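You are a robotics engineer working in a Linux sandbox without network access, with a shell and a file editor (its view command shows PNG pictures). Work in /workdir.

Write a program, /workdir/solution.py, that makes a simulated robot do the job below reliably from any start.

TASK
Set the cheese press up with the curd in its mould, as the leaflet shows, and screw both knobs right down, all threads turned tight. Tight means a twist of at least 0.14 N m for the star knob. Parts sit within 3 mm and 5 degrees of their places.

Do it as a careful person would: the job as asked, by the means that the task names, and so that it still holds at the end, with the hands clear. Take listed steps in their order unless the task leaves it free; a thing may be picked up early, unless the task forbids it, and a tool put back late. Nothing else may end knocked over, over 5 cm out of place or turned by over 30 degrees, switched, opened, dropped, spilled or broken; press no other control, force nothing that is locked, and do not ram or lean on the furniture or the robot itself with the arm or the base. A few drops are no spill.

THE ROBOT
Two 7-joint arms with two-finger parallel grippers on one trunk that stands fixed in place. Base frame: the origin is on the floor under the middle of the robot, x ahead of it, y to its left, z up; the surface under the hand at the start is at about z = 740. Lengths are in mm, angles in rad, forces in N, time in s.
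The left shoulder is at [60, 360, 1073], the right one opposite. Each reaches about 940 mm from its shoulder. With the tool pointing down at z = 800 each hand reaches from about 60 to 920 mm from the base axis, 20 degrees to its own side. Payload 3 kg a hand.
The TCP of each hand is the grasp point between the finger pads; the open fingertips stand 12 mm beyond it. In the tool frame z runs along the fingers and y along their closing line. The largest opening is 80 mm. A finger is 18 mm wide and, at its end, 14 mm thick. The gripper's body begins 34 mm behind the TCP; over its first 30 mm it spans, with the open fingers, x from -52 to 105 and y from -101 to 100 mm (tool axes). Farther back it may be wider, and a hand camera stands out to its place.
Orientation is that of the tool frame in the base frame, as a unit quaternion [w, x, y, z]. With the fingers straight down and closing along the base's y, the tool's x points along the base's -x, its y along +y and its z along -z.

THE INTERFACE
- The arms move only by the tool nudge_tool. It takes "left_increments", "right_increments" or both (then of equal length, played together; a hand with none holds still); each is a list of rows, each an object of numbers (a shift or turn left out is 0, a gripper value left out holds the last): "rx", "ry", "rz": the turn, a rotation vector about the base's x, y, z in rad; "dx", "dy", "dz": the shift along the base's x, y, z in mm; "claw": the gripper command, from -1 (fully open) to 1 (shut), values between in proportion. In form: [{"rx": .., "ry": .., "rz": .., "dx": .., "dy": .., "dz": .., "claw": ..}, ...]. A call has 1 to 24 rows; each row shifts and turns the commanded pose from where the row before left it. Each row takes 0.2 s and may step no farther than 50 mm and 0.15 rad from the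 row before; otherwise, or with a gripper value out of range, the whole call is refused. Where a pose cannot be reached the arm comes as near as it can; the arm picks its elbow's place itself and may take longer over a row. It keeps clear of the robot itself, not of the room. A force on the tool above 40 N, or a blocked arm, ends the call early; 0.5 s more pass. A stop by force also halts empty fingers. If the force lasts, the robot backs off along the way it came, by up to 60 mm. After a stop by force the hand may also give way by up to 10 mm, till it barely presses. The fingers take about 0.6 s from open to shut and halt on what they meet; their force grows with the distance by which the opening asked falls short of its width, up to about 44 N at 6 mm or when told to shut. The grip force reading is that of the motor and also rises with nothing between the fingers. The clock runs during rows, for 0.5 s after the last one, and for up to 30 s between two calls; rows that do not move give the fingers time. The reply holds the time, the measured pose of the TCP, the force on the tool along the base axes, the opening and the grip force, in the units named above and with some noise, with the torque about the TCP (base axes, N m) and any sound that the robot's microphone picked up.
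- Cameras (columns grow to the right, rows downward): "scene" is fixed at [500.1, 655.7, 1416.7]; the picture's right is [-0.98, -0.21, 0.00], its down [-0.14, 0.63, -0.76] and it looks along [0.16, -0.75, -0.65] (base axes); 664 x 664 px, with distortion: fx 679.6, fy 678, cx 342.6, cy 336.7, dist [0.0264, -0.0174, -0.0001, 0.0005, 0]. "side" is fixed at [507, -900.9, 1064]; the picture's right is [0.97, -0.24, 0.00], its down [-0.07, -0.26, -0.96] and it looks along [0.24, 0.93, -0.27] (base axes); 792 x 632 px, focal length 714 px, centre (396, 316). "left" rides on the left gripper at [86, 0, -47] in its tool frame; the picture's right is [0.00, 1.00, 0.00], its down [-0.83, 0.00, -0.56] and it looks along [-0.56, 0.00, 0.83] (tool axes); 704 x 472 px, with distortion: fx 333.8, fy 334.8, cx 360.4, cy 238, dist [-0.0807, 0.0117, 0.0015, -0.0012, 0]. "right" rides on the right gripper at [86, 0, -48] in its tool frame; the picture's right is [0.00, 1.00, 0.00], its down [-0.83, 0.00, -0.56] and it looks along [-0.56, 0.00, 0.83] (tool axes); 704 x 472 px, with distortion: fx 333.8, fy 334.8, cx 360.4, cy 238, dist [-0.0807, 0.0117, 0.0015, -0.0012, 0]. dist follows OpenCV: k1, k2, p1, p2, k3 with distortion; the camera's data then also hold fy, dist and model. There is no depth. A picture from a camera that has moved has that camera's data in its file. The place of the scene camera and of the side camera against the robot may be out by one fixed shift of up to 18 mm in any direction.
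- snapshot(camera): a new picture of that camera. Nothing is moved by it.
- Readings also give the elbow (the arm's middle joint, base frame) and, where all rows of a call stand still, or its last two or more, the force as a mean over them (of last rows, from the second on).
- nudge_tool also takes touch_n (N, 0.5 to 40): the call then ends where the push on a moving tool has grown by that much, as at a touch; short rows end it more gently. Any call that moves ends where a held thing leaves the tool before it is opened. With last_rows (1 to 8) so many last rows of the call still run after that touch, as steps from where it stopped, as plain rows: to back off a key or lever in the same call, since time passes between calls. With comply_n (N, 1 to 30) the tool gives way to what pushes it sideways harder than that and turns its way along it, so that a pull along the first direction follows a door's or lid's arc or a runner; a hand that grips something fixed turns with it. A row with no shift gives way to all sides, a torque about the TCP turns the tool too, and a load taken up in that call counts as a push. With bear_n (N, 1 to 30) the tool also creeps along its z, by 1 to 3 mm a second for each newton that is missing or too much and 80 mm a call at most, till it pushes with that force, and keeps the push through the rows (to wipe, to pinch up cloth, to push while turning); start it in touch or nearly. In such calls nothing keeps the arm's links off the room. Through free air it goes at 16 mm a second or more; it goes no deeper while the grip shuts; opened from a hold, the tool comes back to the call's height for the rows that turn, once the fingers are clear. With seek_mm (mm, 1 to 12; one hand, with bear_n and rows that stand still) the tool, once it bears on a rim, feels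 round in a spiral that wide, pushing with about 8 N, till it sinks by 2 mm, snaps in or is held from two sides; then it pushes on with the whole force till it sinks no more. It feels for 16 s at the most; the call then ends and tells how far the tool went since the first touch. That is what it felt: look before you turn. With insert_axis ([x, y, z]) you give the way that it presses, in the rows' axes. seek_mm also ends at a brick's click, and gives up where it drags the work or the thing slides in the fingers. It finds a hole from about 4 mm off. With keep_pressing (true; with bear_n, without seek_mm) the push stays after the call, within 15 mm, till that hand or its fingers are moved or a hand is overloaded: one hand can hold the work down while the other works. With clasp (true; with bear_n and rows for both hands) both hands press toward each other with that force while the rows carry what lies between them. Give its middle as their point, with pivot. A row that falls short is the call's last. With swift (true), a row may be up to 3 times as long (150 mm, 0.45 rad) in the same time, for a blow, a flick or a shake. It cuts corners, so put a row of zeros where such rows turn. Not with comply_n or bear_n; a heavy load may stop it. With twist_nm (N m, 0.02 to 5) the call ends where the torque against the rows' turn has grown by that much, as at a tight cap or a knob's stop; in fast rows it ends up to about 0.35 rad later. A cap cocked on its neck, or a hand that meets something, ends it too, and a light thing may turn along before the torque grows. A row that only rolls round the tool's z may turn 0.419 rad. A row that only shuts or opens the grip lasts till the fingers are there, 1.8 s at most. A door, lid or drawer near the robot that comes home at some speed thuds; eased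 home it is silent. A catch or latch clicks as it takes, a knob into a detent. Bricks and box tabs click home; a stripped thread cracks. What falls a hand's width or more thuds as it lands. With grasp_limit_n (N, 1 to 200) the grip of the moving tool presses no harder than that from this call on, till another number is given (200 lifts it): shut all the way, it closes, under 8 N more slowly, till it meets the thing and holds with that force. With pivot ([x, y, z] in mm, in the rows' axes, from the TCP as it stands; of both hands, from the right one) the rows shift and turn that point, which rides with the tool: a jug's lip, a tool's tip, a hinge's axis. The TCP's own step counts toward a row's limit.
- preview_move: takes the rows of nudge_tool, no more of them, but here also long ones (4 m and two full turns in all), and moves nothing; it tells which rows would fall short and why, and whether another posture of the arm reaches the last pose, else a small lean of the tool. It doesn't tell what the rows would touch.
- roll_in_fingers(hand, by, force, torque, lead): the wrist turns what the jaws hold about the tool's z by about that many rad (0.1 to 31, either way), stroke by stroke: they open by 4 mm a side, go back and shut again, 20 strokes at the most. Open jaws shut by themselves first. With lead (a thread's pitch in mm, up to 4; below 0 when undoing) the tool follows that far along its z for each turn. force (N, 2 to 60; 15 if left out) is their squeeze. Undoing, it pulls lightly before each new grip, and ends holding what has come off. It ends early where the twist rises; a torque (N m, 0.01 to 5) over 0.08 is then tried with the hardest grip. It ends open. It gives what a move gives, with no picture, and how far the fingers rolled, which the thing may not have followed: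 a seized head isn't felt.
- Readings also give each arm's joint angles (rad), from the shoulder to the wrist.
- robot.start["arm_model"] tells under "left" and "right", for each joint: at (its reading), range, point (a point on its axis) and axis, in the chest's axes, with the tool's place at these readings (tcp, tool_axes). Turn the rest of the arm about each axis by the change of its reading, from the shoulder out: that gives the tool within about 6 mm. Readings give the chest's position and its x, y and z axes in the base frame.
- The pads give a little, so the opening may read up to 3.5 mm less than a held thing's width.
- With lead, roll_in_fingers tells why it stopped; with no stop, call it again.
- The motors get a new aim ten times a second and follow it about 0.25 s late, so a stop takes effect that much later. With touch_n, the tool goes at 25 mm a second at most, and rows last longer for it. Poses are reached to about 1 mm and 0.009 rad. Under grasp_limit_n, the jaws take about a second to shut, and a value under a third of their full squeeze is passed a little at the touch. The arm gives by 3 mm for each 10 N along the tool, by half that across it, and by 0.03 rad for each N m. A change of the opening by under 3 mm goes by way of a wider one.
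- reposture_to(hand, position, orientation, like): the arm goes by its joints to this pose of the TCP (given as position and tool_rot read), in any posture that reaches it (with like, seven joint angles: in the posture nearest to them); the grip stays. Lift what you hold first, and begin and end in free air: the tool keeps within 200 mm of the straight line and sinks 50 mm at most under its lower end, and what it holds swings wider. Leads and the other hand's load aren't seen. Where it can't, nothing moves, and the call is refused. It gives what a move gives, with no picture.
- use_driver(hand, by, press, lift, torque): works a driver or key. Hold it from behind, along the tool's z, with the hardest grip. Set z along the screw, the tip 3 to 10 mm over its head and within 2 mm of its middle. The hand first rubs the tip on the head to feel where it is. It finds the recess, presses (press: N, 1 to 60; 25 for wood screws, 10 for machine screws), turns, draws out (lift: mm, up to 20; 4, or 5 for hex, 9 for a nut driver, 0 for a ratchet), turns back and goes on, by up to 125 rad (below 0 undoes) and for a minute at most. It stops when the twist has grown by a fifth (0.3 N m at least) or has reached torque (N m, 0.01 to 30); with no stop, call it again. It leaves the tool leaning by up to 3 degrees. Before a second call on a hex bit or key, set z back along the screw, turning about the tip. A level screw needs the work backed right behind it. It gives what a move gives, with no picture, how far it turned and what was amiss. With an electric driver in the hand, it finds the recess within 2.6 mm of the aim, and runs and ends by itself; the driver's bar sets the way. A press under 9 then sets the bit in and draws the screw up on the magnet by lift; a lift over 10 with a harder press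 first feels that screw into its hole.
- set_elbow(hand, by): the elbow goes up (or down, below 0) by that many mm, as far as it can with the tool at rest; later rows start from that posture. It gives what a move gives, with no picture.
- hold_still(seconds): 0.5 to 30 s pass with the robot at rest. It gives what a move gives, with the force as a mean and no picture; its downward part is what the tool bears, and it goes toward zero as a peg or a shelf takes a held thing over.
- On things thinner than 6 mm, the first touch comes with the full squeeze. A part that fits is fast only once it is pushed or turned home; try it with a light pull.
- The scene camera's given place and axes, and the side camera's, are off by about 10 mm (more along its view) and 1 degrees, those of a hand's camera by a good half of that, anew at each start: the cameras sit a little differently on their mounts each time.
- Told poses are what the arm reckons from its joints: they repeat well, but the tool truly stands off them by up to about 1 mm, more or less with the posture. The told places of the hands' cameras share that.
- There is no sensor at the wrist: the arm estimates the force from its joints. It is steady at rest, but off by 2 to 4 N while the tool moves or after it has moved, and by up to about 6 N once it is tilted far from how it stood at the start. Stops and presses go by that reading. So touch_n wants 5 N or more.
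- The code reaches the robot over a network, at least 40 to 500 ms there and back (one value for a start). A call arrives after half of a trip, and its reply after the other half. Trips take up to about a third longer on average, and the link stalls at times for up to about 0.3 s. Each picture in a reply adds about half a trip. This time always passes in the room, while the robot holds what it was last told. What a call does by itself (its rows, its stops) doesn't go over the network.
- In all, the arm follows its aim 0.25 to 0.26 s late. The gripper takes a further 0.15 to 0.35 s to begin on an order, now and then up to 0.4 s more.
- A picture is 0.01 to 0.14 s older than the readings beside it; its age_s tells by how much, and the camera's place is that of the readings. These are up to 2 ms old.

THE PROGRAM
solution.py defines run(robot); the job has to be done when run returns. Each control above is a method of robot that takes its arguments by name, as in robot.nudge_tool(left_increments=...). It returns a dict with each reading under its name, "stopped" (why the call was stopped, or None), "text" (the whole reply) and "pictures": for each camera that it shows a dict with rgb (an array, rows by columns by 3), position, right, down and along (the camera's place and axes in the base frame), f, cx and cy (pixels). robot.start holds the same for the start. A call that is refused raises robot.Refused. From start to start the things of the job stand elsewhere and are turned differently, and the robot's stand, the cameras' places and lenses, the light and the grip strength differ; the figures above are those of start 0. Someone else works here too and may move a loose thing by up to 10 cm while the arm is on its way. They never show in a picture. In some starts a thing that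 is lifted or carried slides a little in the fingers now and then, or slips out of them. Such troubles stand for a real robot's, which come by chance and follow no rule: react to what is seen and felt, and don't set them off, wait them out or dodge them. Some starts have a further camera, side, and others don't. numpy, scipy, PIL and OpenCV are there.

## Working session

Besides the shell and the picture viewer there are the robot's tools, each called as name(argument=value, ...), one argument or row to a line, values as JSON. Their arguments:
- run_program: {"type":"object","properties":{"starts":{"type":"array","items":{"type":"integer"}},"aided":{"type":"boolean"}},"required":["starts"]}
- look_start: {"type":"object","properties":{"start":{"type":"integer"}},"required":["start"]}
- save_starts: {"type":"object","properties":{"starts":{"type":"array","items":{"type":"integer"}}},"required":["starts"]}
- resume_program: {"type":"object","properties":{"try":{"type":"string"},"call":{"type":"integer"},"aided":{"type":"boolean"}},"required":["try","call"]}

Start 0 reads:
time: 0.0
left_position: [507.4, 141.2, 1092.6]
left_tool_rot: [0.0, 0.0, 1.0, 0.0]
left_contact_force: [0.0, 0.0, 0.0]
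left_ft_torque: [0.0, 0.0, 0.0]
left_grip_width: 80.0
left_grip_force: 0.1
left_joint angles: [0.356, -0.164, 0.094, 2.199, 0.017, 1.107, 0.442]
left_elbow: [85.2, 342.9, 1397.8]
right_position: [579.1, -261.6, 995.0]
right_tool_rot: [0.0, 0.0, 1.0, 0.0]
right_contact_force: [0.0, 0.0, 0.0]
right_ft_torque: [0.0, 0.0, 0.0]
right_grip_width: 80.0
right_grip_force: 0.1
right_joint angles: [0.101, 0.035, 0.087, 2.234, -0.003, 0.873, 0.19]
right_elbow: [152.0, -344.0, 1385.9]
chest position: [-0.1, 0.1, 1072.9]
chest axes: [[1.0, -0.0004, 0.0], [0.0004, 1.0, 0.0], [0.0, 0.0, 1.0]]
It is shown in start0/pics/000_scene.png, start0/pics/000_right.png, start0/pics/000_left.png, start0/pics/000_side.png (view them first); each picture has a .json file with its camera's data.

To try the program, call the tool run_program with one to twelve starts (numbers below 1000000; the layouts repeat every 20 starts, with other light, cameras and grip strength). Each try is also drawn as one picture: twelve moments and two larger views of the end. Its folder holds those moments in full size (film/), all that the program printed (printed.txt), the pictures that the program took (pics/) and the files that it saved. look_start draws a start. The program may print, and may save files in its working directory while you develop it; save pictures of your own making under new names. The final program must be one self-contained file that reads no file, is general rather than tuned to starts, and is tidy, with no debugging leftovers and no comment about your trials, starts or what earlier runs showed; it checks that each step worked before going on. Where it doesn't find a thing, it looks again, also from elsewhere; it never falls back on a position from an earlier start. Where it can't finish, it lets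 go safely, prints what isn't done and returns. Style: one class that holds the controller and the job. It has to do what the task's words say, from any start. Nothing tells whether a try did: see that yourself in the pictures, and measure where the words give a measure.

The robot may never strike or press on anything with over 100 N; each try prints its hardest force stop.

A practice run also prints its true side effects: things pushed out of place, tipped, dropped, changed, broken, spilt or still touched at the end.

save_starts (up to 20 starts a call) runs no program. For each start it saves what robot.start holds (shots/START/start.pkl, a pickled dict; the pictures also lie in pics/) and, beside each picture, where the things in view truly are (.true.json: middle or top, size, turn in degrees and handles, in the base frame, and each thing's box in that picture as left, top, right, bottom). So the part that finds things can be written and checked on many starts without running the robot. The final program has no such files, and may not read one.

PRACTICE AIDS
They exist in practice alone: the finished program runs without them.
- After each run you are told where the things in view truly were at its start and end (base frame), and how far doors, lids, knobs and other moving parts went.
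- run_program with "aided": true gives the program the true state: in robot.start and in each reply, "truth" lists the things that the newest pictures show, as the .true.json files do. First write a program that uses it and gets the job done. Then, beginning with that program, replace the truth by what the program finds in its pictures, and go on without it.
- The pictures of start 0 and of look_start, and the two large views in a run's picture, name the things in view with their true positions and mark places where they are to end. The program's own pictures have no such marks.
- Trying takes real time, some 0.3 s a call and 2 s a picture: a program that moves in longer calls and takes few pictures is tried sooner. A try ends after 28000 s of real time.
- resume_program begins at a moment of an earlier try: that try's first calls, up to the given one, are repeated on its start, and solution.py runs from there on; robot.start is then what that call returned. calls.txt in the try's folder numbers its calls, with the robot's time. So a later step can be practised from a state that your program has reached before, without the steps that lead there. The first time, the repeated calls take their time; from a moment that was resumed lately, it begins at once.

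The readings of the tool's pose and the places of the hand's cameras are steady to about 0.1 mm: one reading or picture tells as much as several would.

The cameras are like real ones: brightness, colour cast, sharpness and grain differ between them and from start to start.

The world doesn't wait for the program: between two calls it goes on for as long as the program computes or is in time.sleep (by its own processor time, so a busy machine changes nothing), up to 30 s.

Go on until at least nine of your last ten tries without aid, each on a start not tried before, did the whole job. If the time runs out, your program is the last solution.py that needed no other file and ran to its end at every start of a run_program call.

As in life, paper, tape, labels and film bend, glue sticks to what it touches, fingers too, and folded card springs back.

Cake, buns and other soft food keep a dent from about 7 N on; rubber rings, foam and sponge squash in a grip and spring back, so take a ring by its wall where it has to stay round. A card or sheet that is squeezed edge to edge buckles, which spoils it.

```bash
cd /workdir; ls -laR . | head -50; nproc; free -g; python3 --version; pip list 2>/dev/null | head -60
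```

```text
.:
total 16
drwxr-xr-x  4 agent agent 4096 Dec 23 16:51 .
drwxr-xr-x 22 root  root  4096 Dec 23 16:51 ..
drwxr-xr-x  2 agent agent 4096 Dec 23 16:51 pics
drwxr-xr-x  3 agent agent 4096 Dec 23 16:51 start0

./pics:
total 8
drwxr-xr-x 2 agent agent 4096 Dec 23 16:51 .
drwxr-xr-x 4 agent agent 4096 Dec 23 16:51 ..

./start0:
total 12
drwxr-xr-x 3 agent agent 4096 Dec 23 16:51 .
drwxr-xr-x 4 agent agent 4096 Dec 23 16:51 ..
drwxr-xr-x 2 agent agent 4096 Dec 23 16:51 pics

./start0/pics:
total 2228
drwxr-xr-x 2 agent agent   4096 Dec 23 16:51 .
drwxr-xr-x 3 agent agent   4096 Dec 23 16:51 ..
-rw-r--r-- 1 agent agent    272 Jan  1  1970 000_left.json
-rw-r--r-- 1 agent agent 478962 Jan  1  1970 000_left.png
-rw-r--r-- 1 agent agent    273 Jan  1  1970 000_right.json
-rw-r--r-- 1 agent agent 428593 Jan  1  1970 000_right.png
-rw-r--r-- 1 agent agent    275 Jan  1  1970 000_scene.json
-rw-r--r-- 1 agent agent 603510 Jan  1  1970 000_scene.png
-rw-r--r-- 1 agent agent    196 Jan  1  1970 000_side.json
-rw-r--r-- 1 agent agent 738690 Jan  1  1970 000_side.png
2
               total        used        free      shared  buff/cache   available
Mem:               3           0           3           0           0           3
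Swap:              0           0           0
Python 3.13.15
```

View /workdir/start0/pics/000_scene.png

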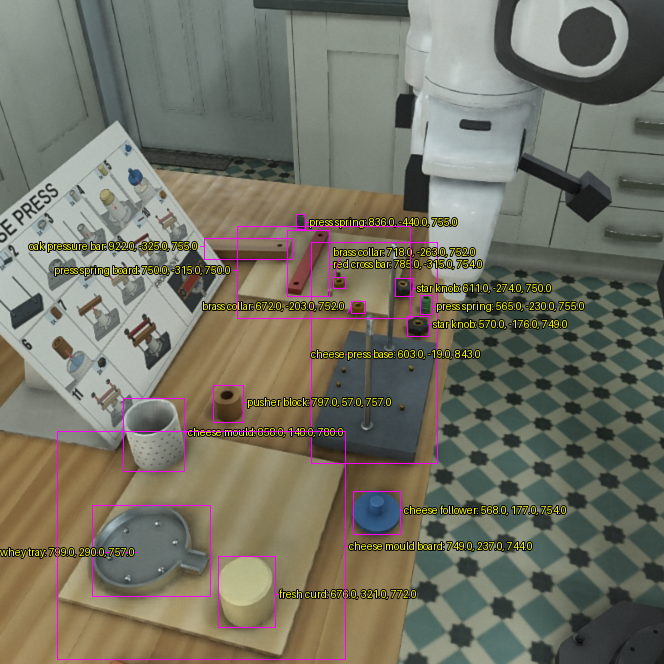

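View /workdir/start0/pics/000_right.png

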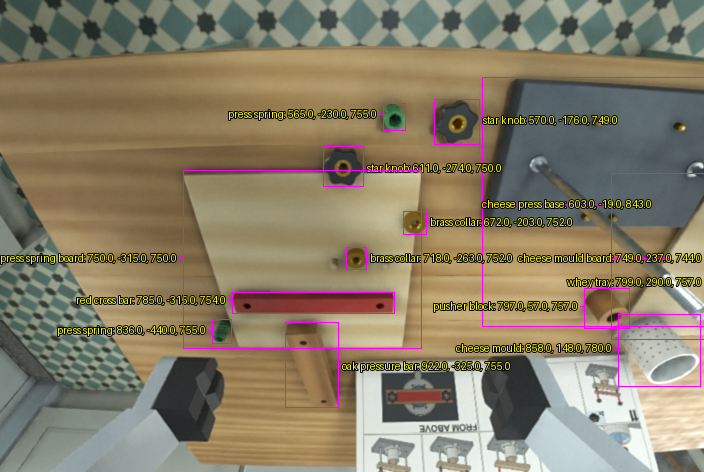

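View /workdir/start0/pics/000_left.png

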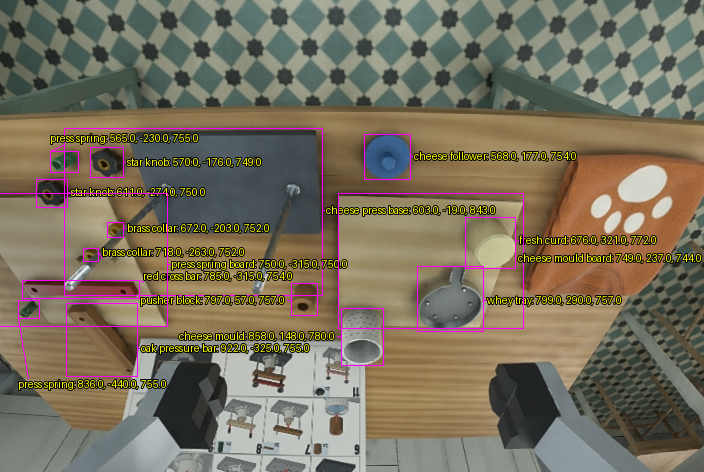

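View /workdir/start0/pics/000_side.png

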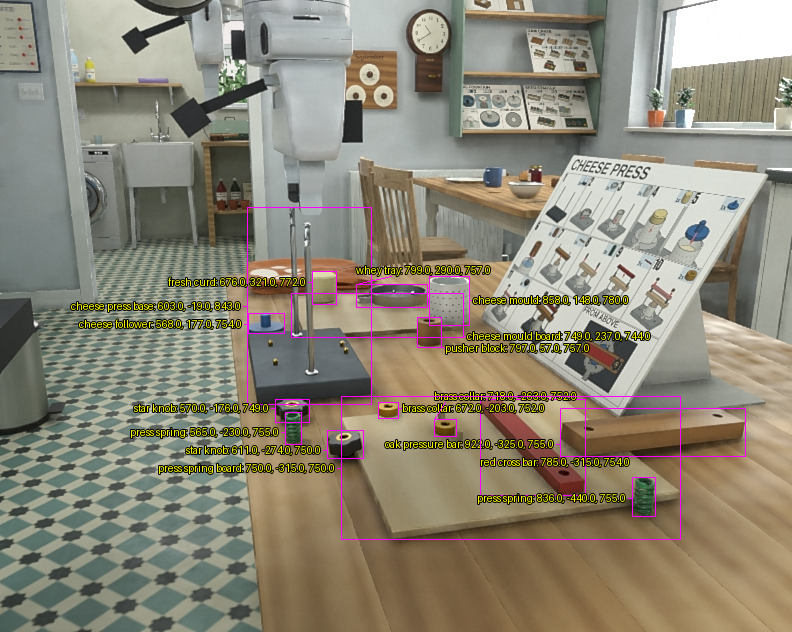

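save_starts(
  starts=[0,1,2,3,4,5,6,7,8,9,10,11,12,13,14,15,16,17,18,19],
)

```text
shots/0: start.pkl, pics/000_scene.true.json, pics/000_right.true.json, pics/000_left.true.json, pics/000_side.true.json
shots/1: start.pkl, pics/000_scene.true.json, pics/000_right.true.json, pics/000_left.true.json, pics/000_side.true.json
shots/2: start.pkl, pics/000_scene.true.json, pics/000_right.true.json, pics/000_left.true.json, pics/000_side.true.json
shots/3: start.pkl, pics/000_scene.true.json, pics/000_right.true.json, pics/000_left.true.json, pics/000_side.true.json
shots/4: start.pkl, pics/000_scene.true.json, pics/000_right.true.json, pics/000_left.true.json, pics/000_side.true.json
shots/5: start.pkl, pics/000_scene.true.json, pics/000_right.true.json, pics/000_left.true.json, pics/000_side.true.json
shots/6: start.pkl, pics/000_scene.true.json, pics/000_right.true.json, pics/000_left.true.json, pics/000_side.true.json
shots/7: start.pkl, pics/000_scene.true.json, pics/000_right.true.json, pics/000_left.true.json, pics/000_side.true.json
shots/8: start.pkl, pics/000_scene.true.json, pics/000_right.true.json, pics/000_left.true.json, pics/000_side.true.json
shots/9: start.pkl, pics/000_scene.true.json, pics/000_right.true.json, pics/000_left.true.json, pics/000_side.true.json
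shots/10: start.pkl, pics/000_scene.true.json, pics/000_right.true.json, pics/000_left.true.json, pics/000_side.true.json
shots/11: start.pkl, pics/000_scene.true.json, pics/000_right.true.json, pics/000_left.true.json, pics/000_side.true.json
shots/12: start.pkl, pics/000_scene.true.json, pics/000_right.true.json, pics/000_left.true.json, pics/000_side.true.json
shots/13: start.pkl, pics/000_scene.true.json, pics/000_right.true.json, pics/000_left.true.json, pics/000_side.true.json
shots/14: start.pkl, pics/000_scene.true.json, pics/000_right.true.json, pics/000_left.true.json, pics/000_side.true.json
shots/15: start.pkl, pics/000_scene.true.json, pics/000_right.true.json, pics/000_left.true.json, pics/000_side.true.json
shots/16: start.pkl, pics/000_scene.true.json, pics/000_right.true.json, pics/000_left.true.json, pics/000_side.true.json
shots/17: start.pkl, pics/000_scene.true.json, pics/000_right.true.json, pics/000_left.true.json, pics/000_side.true.json
shots/18: start.pkl, pics/000_scene.true.json, pics/000_right.true.json, pics/000_left.true.json, pics/000_side.true.json
shots/19: start.pkl, pics/000_scene.true.json, pics/000_right.true.json, pics/000_left.true.json, pics/000_side.true.json
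```

```bash
cd /workdir; cat start0/pics/*.json; python3 -c "
import numpy, scipy, cv2, PIL; print(numpy.__version__, scipy.__version__, cv2.__version__, PIL.__version__)"; python3 -c "import matplotlib" ; python3 -c "import numba"; python3 -c "import torch"; python3 -c "import sklearn"; which gcc g++ cc clang
```

```text
{"position": [422.9, 142.4, 1141.4], "right": [-0.0008, 1.0, 0.0019], "down": [0.8271, -0.0003, 0.5622], "along": [0.5622, 0.002, -0.8271], "f": 333.8, "cx": 360.4, "cy": 238.0, "fy": 334.8, "dist": [-0.0807, 0.0117, 0.0015, -0.0012, 0], "model": "radial", "age_s": 0.043}{"position": [494.3, -261.4, 1042.9], "right": [-0.0007, 1.0, 0.0009], "down": [0.8267, 0.0001, 0.5626], "along": [0.5626, 0.0012, -0.8267], "f": 333.8, "cx": 360.4, "cy": 238.0, "fy": 334.8, "dist": [-0.0807, 0.0117, 0.0015, -0.0012, 0], "model": "radial", "age_s": 0.036}{"position": [500.1, 655.7, 1416.7], "right": [-0.9768, -0.2143, 0.0], "down": [-0.1385, 0.6314, -0.763], "along": [0.1635, -0.7452, -0.6465], "f": 679.6, "cx": 342.6, "cy": 336.7, "fy": 678.0, "dist": [0.0264, -0.0174, -0.0001, 0.0005, 0], "model": "radial", "age_s": 0.078}{"position": [507.0, -900.9, 1064.0], "right": [0.9698, -0.2439, 0.0], "down": [-0.065, -0.2583, -0.9639], "along": [0.2351, 0.9348, -0.2663], "f": 714.0, "cx": 396.0, "cy": 316.0, "age_s": 0.087}2.3.5 1.16.1 4.12.0 12.3.0Traceback (most recent call last):
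  File "<string>", line 1, in <module>
    import matplotlib
ModuleNotFoundError: No module named 'matplotlib'
Traceback (most recent call last):
  File "<string>", line 1, in <module>
    import numba
ModuleNotFoundError: No module named 'numba'
Traceback (most recent call last):
  File "<string>", line 1, in <module>
    import torch
ModuleNotFoundError: No module named 'torch'
Traceback (most recent call last):
  File "<string>", line 1, in <module>
    import sklearn
ModuleNotFoundError: No module named 'sklearn'
which: no gcc in (/usr/local/sbin:/usr/local/bin:/usr/sbin:/usr/bin:/sbin:/bin)
which: no g++ in (/usr/local/sbin:/usr/local/bin:/usr/sbin:/usr/bin:/sbin:/bin)
which: no cc in (/usr/local/sbin:/usr/local/bin:/usr/sbin:/usr/bin:/sbin:/bin)
which: no clang in (/usr/local/sbin:/usr/local/bin:/usr/sbin:/usr/bin:/sbin:/bin)
```

```bash
cd /workdir; ls shots/0 shots/0/pics; cat shots/0/pics/000_left.true.json; echo; python3 -c "
import pickle
s=pickle.load(open('shots/0/start.pkl','rb'))
for k,v in s.items():
    if k=='pictures':
        for c,p in v.items(): print(c,{kk:(vv if kk!='rgb' else vv.shape) for kk,vv in p.items()})
    else: print(k,repr(v))
"
```

```text
shots/0:
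pics
start.pkl

shots/0/pics:
000_left.json
000_left.png
000_left.true.json
000_right.json
000_right.png
000_right.true.json
000_scene.json
000_scene.png
000_scene.true.json
000_side.json
000_side.png
000_side.true.json
{"time_s": 0.0, "things": [{"name": "cheese press base", "centre": [603.0, -19.0, 843.0], "size": [220.0, 135.0, 206.0], "yaw": 90.0, "tilt": 0, "foot_top_z": [740.0, 946.0], "box": [64, 128, 322, 295]}, {"name": "whey tray", "centre": [799.0, 290.0, 757.0], "size": [104.0, 126.0, 18.0], "yaw": -92.0, "tilt": 0, "foot_top_z": [748.0, 766.0], "box": [417, 266, 483, 331]}, {"name": "cheese mould", "centre": [858.0, 148.0, 780.0], "size": [64.0, 64.0, 64.0], "yaw": 25.0, "tilt": 0, "foot_top_z": [748.0, 812.0], "box": [341, 308, 383, 365]}, {"name": "fresh curd", "centre": [676.0, 321.0, 772.0], "size": [54.0, 54.0, 48.0], "yaw": -92.0, "tilt": 0, "foot_top_z": [748.0, 796.0], "box": [465, 217, 515, 268]}, {"name": "cheese follower", "centre": [568.0, 177.0, 754.0], "size": [56.0, 56.0, 28.0], "yaw": -90.0, "tilt": 0, "foot_top_z": [740.0, 768.0], "box": [364, 134, 410, 179]}, {"name": "pusher block", "centre": [797.0, 57.0, 757.0], "size": [36.0, 36.0, 35.0], "yaw": -50.0, "tilt": 0, "foot_top_z": [740.0, 775.0], "box": [291, 283, 317, 315]}, {"name": "oak pressure bar", "centre": [922.0, -325.0, 755.0], "size": [196.0, 40.0, 18.0], "yaw": -175.0, "tilt": 3, "foot_top_z": [740.0, 769.0], "box": [66, 303, 137, 376]}, {"name": "red cross bar", "centre": [785.0, -315.0, 754.0], "size": [192.0, 24.0, 12.0], "yaw": -90.0, "tilt": 0, "foot_top_z": [748.0, 760.0], "box": [22, 280, 139, 298]}, {"name": "press spring", "centre": [836.0, -440.0, 755.0], "size": [16.0, 16.0, 30.0], "yaw": -116.0, "tilt": 0, "foot_top_z": [740.0, 770.0], "box": [18, 300, 39, 318]}, {"name":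 "brass collar", "centre": [672.0, -203.0, 752.0], "size": [22.0, 21.0, 9.0], "yaw": -93.0, "tilt": 0, "foot_top_z": [748.0, 757.0], "box": [107, 222, 123, 237]}, {"name": "press spring", "centre": [565.0, -230.0, 755.0], "size": [16.0, 16.0, 30.0], "yaw": 175.0, "tilt": 0, "foot_top_z": [740.0, 770.0], "box": [50, 151, 78, 172]}, {"name": "brass collar", "centre": [718.0, -263.0, 752.0], "size": [22.0, 21.0, 9.0], "yaw": 156.0, "tilt": 0, "foot_top_z": [748.0, 757.0], "box": [83, 248, 98, 261]}, {"name": "star knob", "centre": [570.0, -176.0, 749.0], "size": [35.0, 35.0, 19.0], "yaw": -163.0, "tilt": 0, "foot_top_z": [740.0, 759.0], "box": [90, 147, 123, 177]}, {"name": "star knob", "centre": [611.0, -274.0, 750.0], "size": [35.0, 35.0, 19.0], "yaw": 174.0, "tilt": 7, "foot_top_z": [738.0, 762.0], "box": [36, 179, 67, 207]}, {"name": "press spring board", "centre": [750.0, -315.0, 750.0], "size": [230.0, 260.0, 20.0], "yaw": -90.0, "tilt": 0, "foot_top_z": [740.0, 760.0], "box": [-11, 193, 167, 326]}, {"name": "cheese mould board", "centre": [749.0, 237.0, 744.0], "size": [250.0, 250.0, 8.0], "yaw": -92.0, "tilt": 0, "foot_top_z": [740.0, 748.0], "box": [338, 193, 523, 328]}]}
stopped None
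text 'time: 0.0\nleft_position: [507.4, 141.2, 1092.6]\nleft_tool_rot: [0.0, 0.0, 1.0, 0.0]\nleft_contact_force: [0.0, 0.0, 0.0]\nleft_ft_torque: [0.0, 0.0, 0.0]\nleft_grip_width: 80.0\nleft_grip_force: 0.1\nleft_joint angles: [0.356, -0.164, 0.094, 2.199, 0.017, 1.107, 0.442]\nleft_elbow: [85.2, 342.9, 1397.8]\nright_position: [579.1, -261.6, 995.0]\nright_tool_rot: [0.0, 0.0, 1.0, 0.0]\nright_contact_force: [0.0, 0.0, 0.0]\nright_ft_torque: [0.0, 0.0, 0.0]\nright_grip_width: 80.0\nright_grip_force: 0.1\nright_joint angles: [0.101, 0.035, 0.087, 2.234, -0.003, 0.873, 0.19]\nright_elbow: [152.0, -344.0, 1385.9]\nchest position: [-0.1, 0.1, 1072.9]\nchest axes: [[1.0, -0.0004, 0.0], [0.0004, 1.0, 0.0], [0.0, 0.0, 1.0]]'
time 0.0
left_position [507.4, 141.2, 1092.6]
left_tool_rot [0.0, 0.0, 1.0, 0.0]
left_contact_force [0.0, 0.0, 0.0]
left_ft_torque [0.0, 0.0, 0.0]
left_grip_width 80.0
left_grip_force 0.1
left_joint angles [0.356, -0.164, 0.094, 2.199, 0.017, 1.107, 0.442]
left_elbow [85.2, 342.9, 1397.8]
right_position [579.1, -261.6, 995.0]
right_tool_rot [0.0, 0.0, 1.0, 0.0]
right_contact_force [0.0, 0.0, 0.0]
right_ft_torque [0.0, 0.0, 0.0]
right_grip_width 80.0
right_grip_force 0.1
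right_joint angles [0.101, 0.035, 0.087, 2.234, -0.003, 0.873, 0.19]
right_elbow [152.0, -344.0, 1385.9]
chest position [-0.1, 0.1, 1072.9]
chest axes [[1.0, -0.0004, 0.0], [0.0004, 1.0, 0.0], [0.0, 0.0, 1.0]]
scene {'position': array([ 500.1,  655.7, 1416.7]), 'right': array([-0.9768, -0.2143,  0.    ]), 'down': array([-0.1385,  0.6314, -0.763 ]), 'along': array([ 0.1635, -0.7452, -0.6465]), 'f': 679.6, 'cx': 342.6, 'cy': 336.7, 'fy': 678.0, 'dist': array([ 0.0264, -0.0174, -0.0001,  0.0005,  0.    ]), 'model': 'radial', 'age_s': 0.078, 'rgb': (664, 664, 3)}
right {'position': array([ 494.3, -261.4, 1042.9]), 'right': array([-7.e-04,  1.e+00,  9.e-04]), 'down': array([8.267e-01, 1.000e-04, 5.626e-01]), 'along': array([ 0.5626,  0.0012, -0.8267]), 'f': 333.8, 'cx': 360.4, 'cy': 238.0, 'fy': 334.8, 'dist': array([-0.0807,  0.0117,  0.0015, -0.0012,  0.    ]), 'model': 'radial', 'age_s': 0.036, 'rgb': (472, 704, 3)}
left {'position': array([ 422.9,  142.4, 1141.4]), 'right': array([-8.0e-04,  1.0e+00,  1.9e-03]), 'down': array([ 8.271e-01, -3.000e-04,  5.622e-01]), 'along': array([ 0.5622,  0.002 , -0.8271]), 'f': 333.8, 'cx': 360.4, 'cy': 238.0, 'fy': 334.8, 'dist': array([-0.0807,  0.0117,  0.0015, -0.0012,  0.    ]), 'model': 'radial', 'age_s': 0.043, 'rgb': (472, 704, 3)}
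side {'position': array([ 507. , -900.9, 1064. ]), 'right': array([ 0.9698, -0.2439,  0.    ]), 'down': array([-0.065 , -0.2583, -0.9639]), 'along': array([ 0.2351,  0.9348, -0.2663]), 'f': 714.0, 'cx': 396.0, 'cy': 316.0, 'age_s': 0.087, 'rgb': (632, 792, 3)}
arm_model {'left': {'at': [0.35552, -0.16476, 0.09442, 2.19981, 0.01693, 1.10689, 0.44157], 'range': [[-2.86234, 2.86234], [-1.72788, 1.72788], [-2.86234, 2.86234], [0.10472, 3.03687], [-2.86234, 2.86234], [-0.57596, 3.12414], [-3.64774, 2.07694]], 'point': [[60.0, 360.0, 0.0], [60.0, 360.0, 0.0], [11.4, 378.0, 311.7], [84.6, 342.6, 325.2], [427.9, 179.0, 226.8], [427.9, 179.0, 226.8], [507.4, 141.5, 119.7]], 'axis': [[0.0, 0.0, -1.0], [0.348, 0.9375, 0.0], [0.1538, -0.0571, -0.9864], [0.4337, 0.9009, 0.0155], [-0.8084, 0.3814, 0.4483], [0.4269, 0.9043, 0.0004], [0.0008, -0.0008, 1.0]], 'slides': [False, False, False, False, False, False, False], 'tcp': [507.3, 141.6, 19.7], 'tool_axes': [[-1.0, -0.0005, 0.0008], [-0.0005, 1.0, 0.0008], [-0.0008, 0.0008, -1.0]]}, 'right': {'at': [0.10105, 0.0356, 0.08709, 2.2342, -0.00401, 0.87232, 0.19007], 'range': [[-2.86234, 2.86234], [-1.72788, 1.72788], [-2.86234, 2.86234], [0.10472, 3.03687], [-2.86234, 2.86234], [-0.57596, 3.12414], [-3.64774, 2.07694]], 'point': [[60.0, -360.0, 0.0], [60.0, -360.0, 0.0], [71.2, -358.9, 315.8], [152.2, -343.4, 312.9], [493.0, -278.0, 129.0], [493.0, -278.0, 129.0], [579.4, -261.3, 21.9]], 'axis': [[0.0, 0.0, 1.0], [-0.1009, 0.9949, 0.0], [0.0355, 0.0036, 0.9994], [-0.187, 0.9824, 0.0031], [0.7517, 0.1451, -0.6434], [-0.1895, 0.9819, 0.0], [-0.0004, 0.0, -1.0]], 'slides': [False, False, False, False, False, False, False], 'tcp': [579.4, -261.3, -78.1], 'tool_axes': [[-1.0, -0.0006, 0.0004], [-0.0006, 1.0, 0.0], [-0.0004, 0.0, -1.0]]}}
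```

```bash
cd /workdir; mkdir -p tmp; cat > tmp/lay.py <<'E'
import json,glob,pickle,numpy as np
for s in range(20):
    th={}
    for c in ['left','right','scene','side']:
        try: d=json.load(open(f'shots/{s}/pics/000_{c}.true.json'))
        except Exception as e: continue
        for t in d['things']:
            th[(t['name'],tuple(t['centre']))]=t
    st=pickle.load(open(f'shots/{s}/start.pkl','rb'))
    print('START',s,st['left_position'],st['right_position'],list(st['pictures'].keys()), st['chest position'])
    for k in sorted(th):
        t=th[k]; print('   ',t['name'].ljust(20),t['centre'],t['size'],t['yaw'],t['tilt'],t['foot_top_z'], {kk:vv for kk,vv in t.items() if kk not in ('name','centre','size','yaw','tilt','foot_top_z','box')} or '')
E
python3 tmp/lay.py > tmp/lay.txt; head -110 tmp/lay.txt; grep START tmp/lay.txt
```

```text
START 0 [507.4, 141.2, 1092.6] [579.1, -261.6, 995.0] ['scene', 'right', 'left', 'side'] [-0.1, 0.1, 1072.9]
    brass collar         [672.0, -203.0, 752.0] [22.0, 21.0, 9.0] -93.0 0 [748.0, 757.0] 
    brass collar         [718.0, -263.0, 752.0] [22.0, 21.0, 9.0] 156.0 0 [748.0, 757.0] 
    cheese follower      [568.0, 177.0, 754.0] [56.0, 56.0, 28.0] -90.0 0 [740.0, 768.0] 
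    cheese mould         [858.0, 148.0, 780.0] [64.0, 64.0, 64.0] 25.0 0 [748.0, 812.0] 
    cheese mould board   [749.0, 237.0, 744.0] [250.0, 250.0, 8.0] -92.0 0 [740.0, 748.0] 
    cheese press base    [603.0, -19.0, 843.0] [220.0, 135.0, 206.0] 90.0 0 [740.0, 946.0] 
    fresh curd           [676.0, 321.0, 772.0] [54.0, 54.0, 48.0] -92.0 0 [748.0, 796.0] 
    oak pressure bar     [922.0, -325.0, 755.0] [196.0, 40.0, 18.0] -175.0 3 [740.0, 769.0] 
    press spring         [565.0, -230.0, 755.0] [16.0, 16.0, 30.0] 175.0 0 [740.0, 770.0] 
    press spring         [836.0, -440.0, 755.0] [16.0, 16.0, 30.0] -116.0 0 [740.0, 770.0] 
    press spring board   [750.0, -315.0, 750.0] [230.0, 260.0, 20.0] -90.0 0 [740.0, 760.0] 
    pusher block         [797.0, 57.0, 757.0] [36.0, 36.0, 35.0] -50.0 0 [740.0, 775.0] 
    red cross bar        [785.0, -315.0, 754.0] [192.0, 24.0, 12.0] -90.0 0 [748.0, 760.0] 
    star knob            [570.0, -176.0, 749.0] [35.0, 35.0, 19.0] -163.0 0 [740.0, 759.0] 
    star knob            [611.0, -274.0, 750.0] [35.0, 35.0, 19.0] 174.0 7 [738.0, 762.0] 
    whey tray            [799.0, 290.0, 757.0] [104.0, 126.0, 18.0] -92.0 0 [748.0, 766.0] 
START 1 [628.9, 226.1, 1055.3] [584.7, -300.8, 989.8] ['scene', 'right', 'left', 'side'] [0.1, 0.1, 1072.9]
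    brass collar         [669.0, -398.0, 752.0] [22.0, 21.0, 9.0] -95.0 0 [748.0, 757.0] 
    brass collar         [928.0, -303.0, 744.0] [22.0, 21.0, 9.0] 11.0 0 [740.0, 749.0] 
    cheese follower      [578.0, -47.0, 754.0] [56.0, 56.0, 28.0] 118.0 0 [740.0, 768.0] 
    cheese mould         [815.0, 181.0, 780.0] [64.0, 64.0, 64.0] -93.0 0 [748.0, 812.0] 
    cheese mould board   [753.0, 254.0, 744.0] [250.0, 250.0, 8.0] -93.0 0 [740.0, 748.0] 
    cheese press base    [783.0, 14.0, 843.0] [220.0, 135.0, 206.0] -179.0 0 [740.0, 946.0] 
    fresh curd           [571.0, 251.0, 764.0] [54.0, 54.0, 48.0] 115.0 0 [740.0, 788.0] 
    oak pressure bar     [850.0, -315.0, 757.0] [196.0, 40.0, 18.0] -90.0 0 [748.0, 766.0] 
    press spring         [645.0, -22.0, 755.0] [16.0, 16.0, 30.0] -15.0 0 [740.0, 770.0] 
    press spring         [716.0, -344.0, 763.0] [16.0, 16.0, 30.0] 10.0 0 [748.0, 778.0] 
    press spring board   [750.0, -315.0, 750.0] [230.0, 260.0, 20.0] -90.0 0 [740.0, 760.0] 
    pusher block         [689.0, -111.0, 757.0] [36.0, 36.0, 35.0] 110.0 0 [740.0, 775.0] 
    red cross bar        [785.0, -315.0, 754.0] [192.0, 24.0, 12.0] -90.0 0 [748.0, 760.0] 
    star knob            [576.0, -319.0, 749.0] [35.0, 35.0, 19.0] -135.0 0 [740.0, 759.0] 
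    star knob            [594.0, -146.0, 749.0] [35.0, 35.0, 19.0] -174.0 0 [740.0, 759.0] 
    whey tray            [771.0, 318.0, 757.0] [104.0, 126.0, 18.0] -45.0 0 [748.0, 766.0] 
START 2 [605.0, 252.9, 997.2] [492.7, -225.1, 1048.8] ['scene', 'right', 'left', 'side'] [0.1, 0.0, 1073.1]
    brass collar         [605.0, -40.0, 744.0] [22.0, 21.0, 9.0] -111.0 0 [740.0, 749.0] 
    brass collar         [777.0, -140.0, 744.0] [22.0, 21.0, 9.0] 169.0 0 [740.0, 749.0] 
    cheese follower      [673.0, 183.0, 762.0] [56.0, 56.0, 28.0] 14.0 0 [748.0, 776.0] 
    cheese mould         [801.0, 182.0, 780.0] [64.0, 64.0, 64.0] 150.0 0 [748.0, 812.0] 
    cheese mould board   [761.0, 264.0, 744.0] [250.0, 250.0, 8.0] -87.0 0 [740.0, 748.0] 
    cheese press base    [761.0, 24.0, 843.0] [220.0, 135.0, 206.0] 0.0 0 [740.0, 946.0] 
    fresh curd           [683.0, 342.0, 772.0] [54.0, 54.0, 48.0] -87.0 0 [748.0, 796.0] 
    oak pressure bar     [947.0, -380.0, 749.0] [196.0, 40.0, 18.0] -115.0 0 [740.0, 758.0] 
START 0 [507.4, 141.2, 1092.6] [579.1, -261.6, 995.0] ['scene', 'right', 'left', 'side'] [-0.1, 0.1, 1072.9]
START 1 [628.9, 226.1, 1055.3] [584.7, -300.8, 989.8] ['scene', 'right', 'left', 'side'] [0.1, 0.1, 1072.9]
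START 2 [605.0, 252.9, 997.2] [492.7, -225.1, 1048.8] ['scene', 'right', 'left', 'side'] [0.1, 0.0, 1073.1]Traceback (most recent call last):
  File "/workdir/tmp/lay.py", line 12, in <module>
    t=th[k]; print('   ',t['name'].ljust(20),t['centre'],t['size'],t['yaw'],t['tilt'],t['foot_top_z'], {kk:vv for kk,vv in t.items() if kk not in ('name','centre','size','yaw','tilt','foot_top_z','box')} or '')
                                                         ~^^^^^^^^
KeyError: 'size'
```

```bash
cd /workdir; cat > tmp/mont.py <<'E'
import cv2,numpy as np,sys
def mont(files,out,cols,scale=1.0):
    ims=[cv2.imread(f) for f in files]
    h=max(i.shape[0] for i in ims); w=max(i.shape[1] for i in ims)
    rows=(len(ims)+cols-1)//cols
    M=np.zeros((rows*h,cols*w,3),np.uint8)
    for k,i in enumerate(ims):
        M[(k//cols)*h:(k//cols)*h+i.shape[0],(k%cols)*w:(k%cols)*w+i.shape[1]]=i
    if scale!=1: M=cv2.resize(M,None,fx=scale,fy=scale,interpolation=cv2.INTER_AREA if scale<1 else cv2.INTER_CUBIC)
    cv2.imwrite(out,M)
if __name__=='__main__':
    mont(sys.argv[4:],sys.argv[1],int(sys.argv[2]),float(sys.argv[3]))
E
python3 tmp/mont.py tmp/m1.png 3 0.8 $(for s in 1 2 3 4 5 6 7 8 9; do echo shots/$s/pics/000_scene.png; done)
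```

```text
(no output)
```

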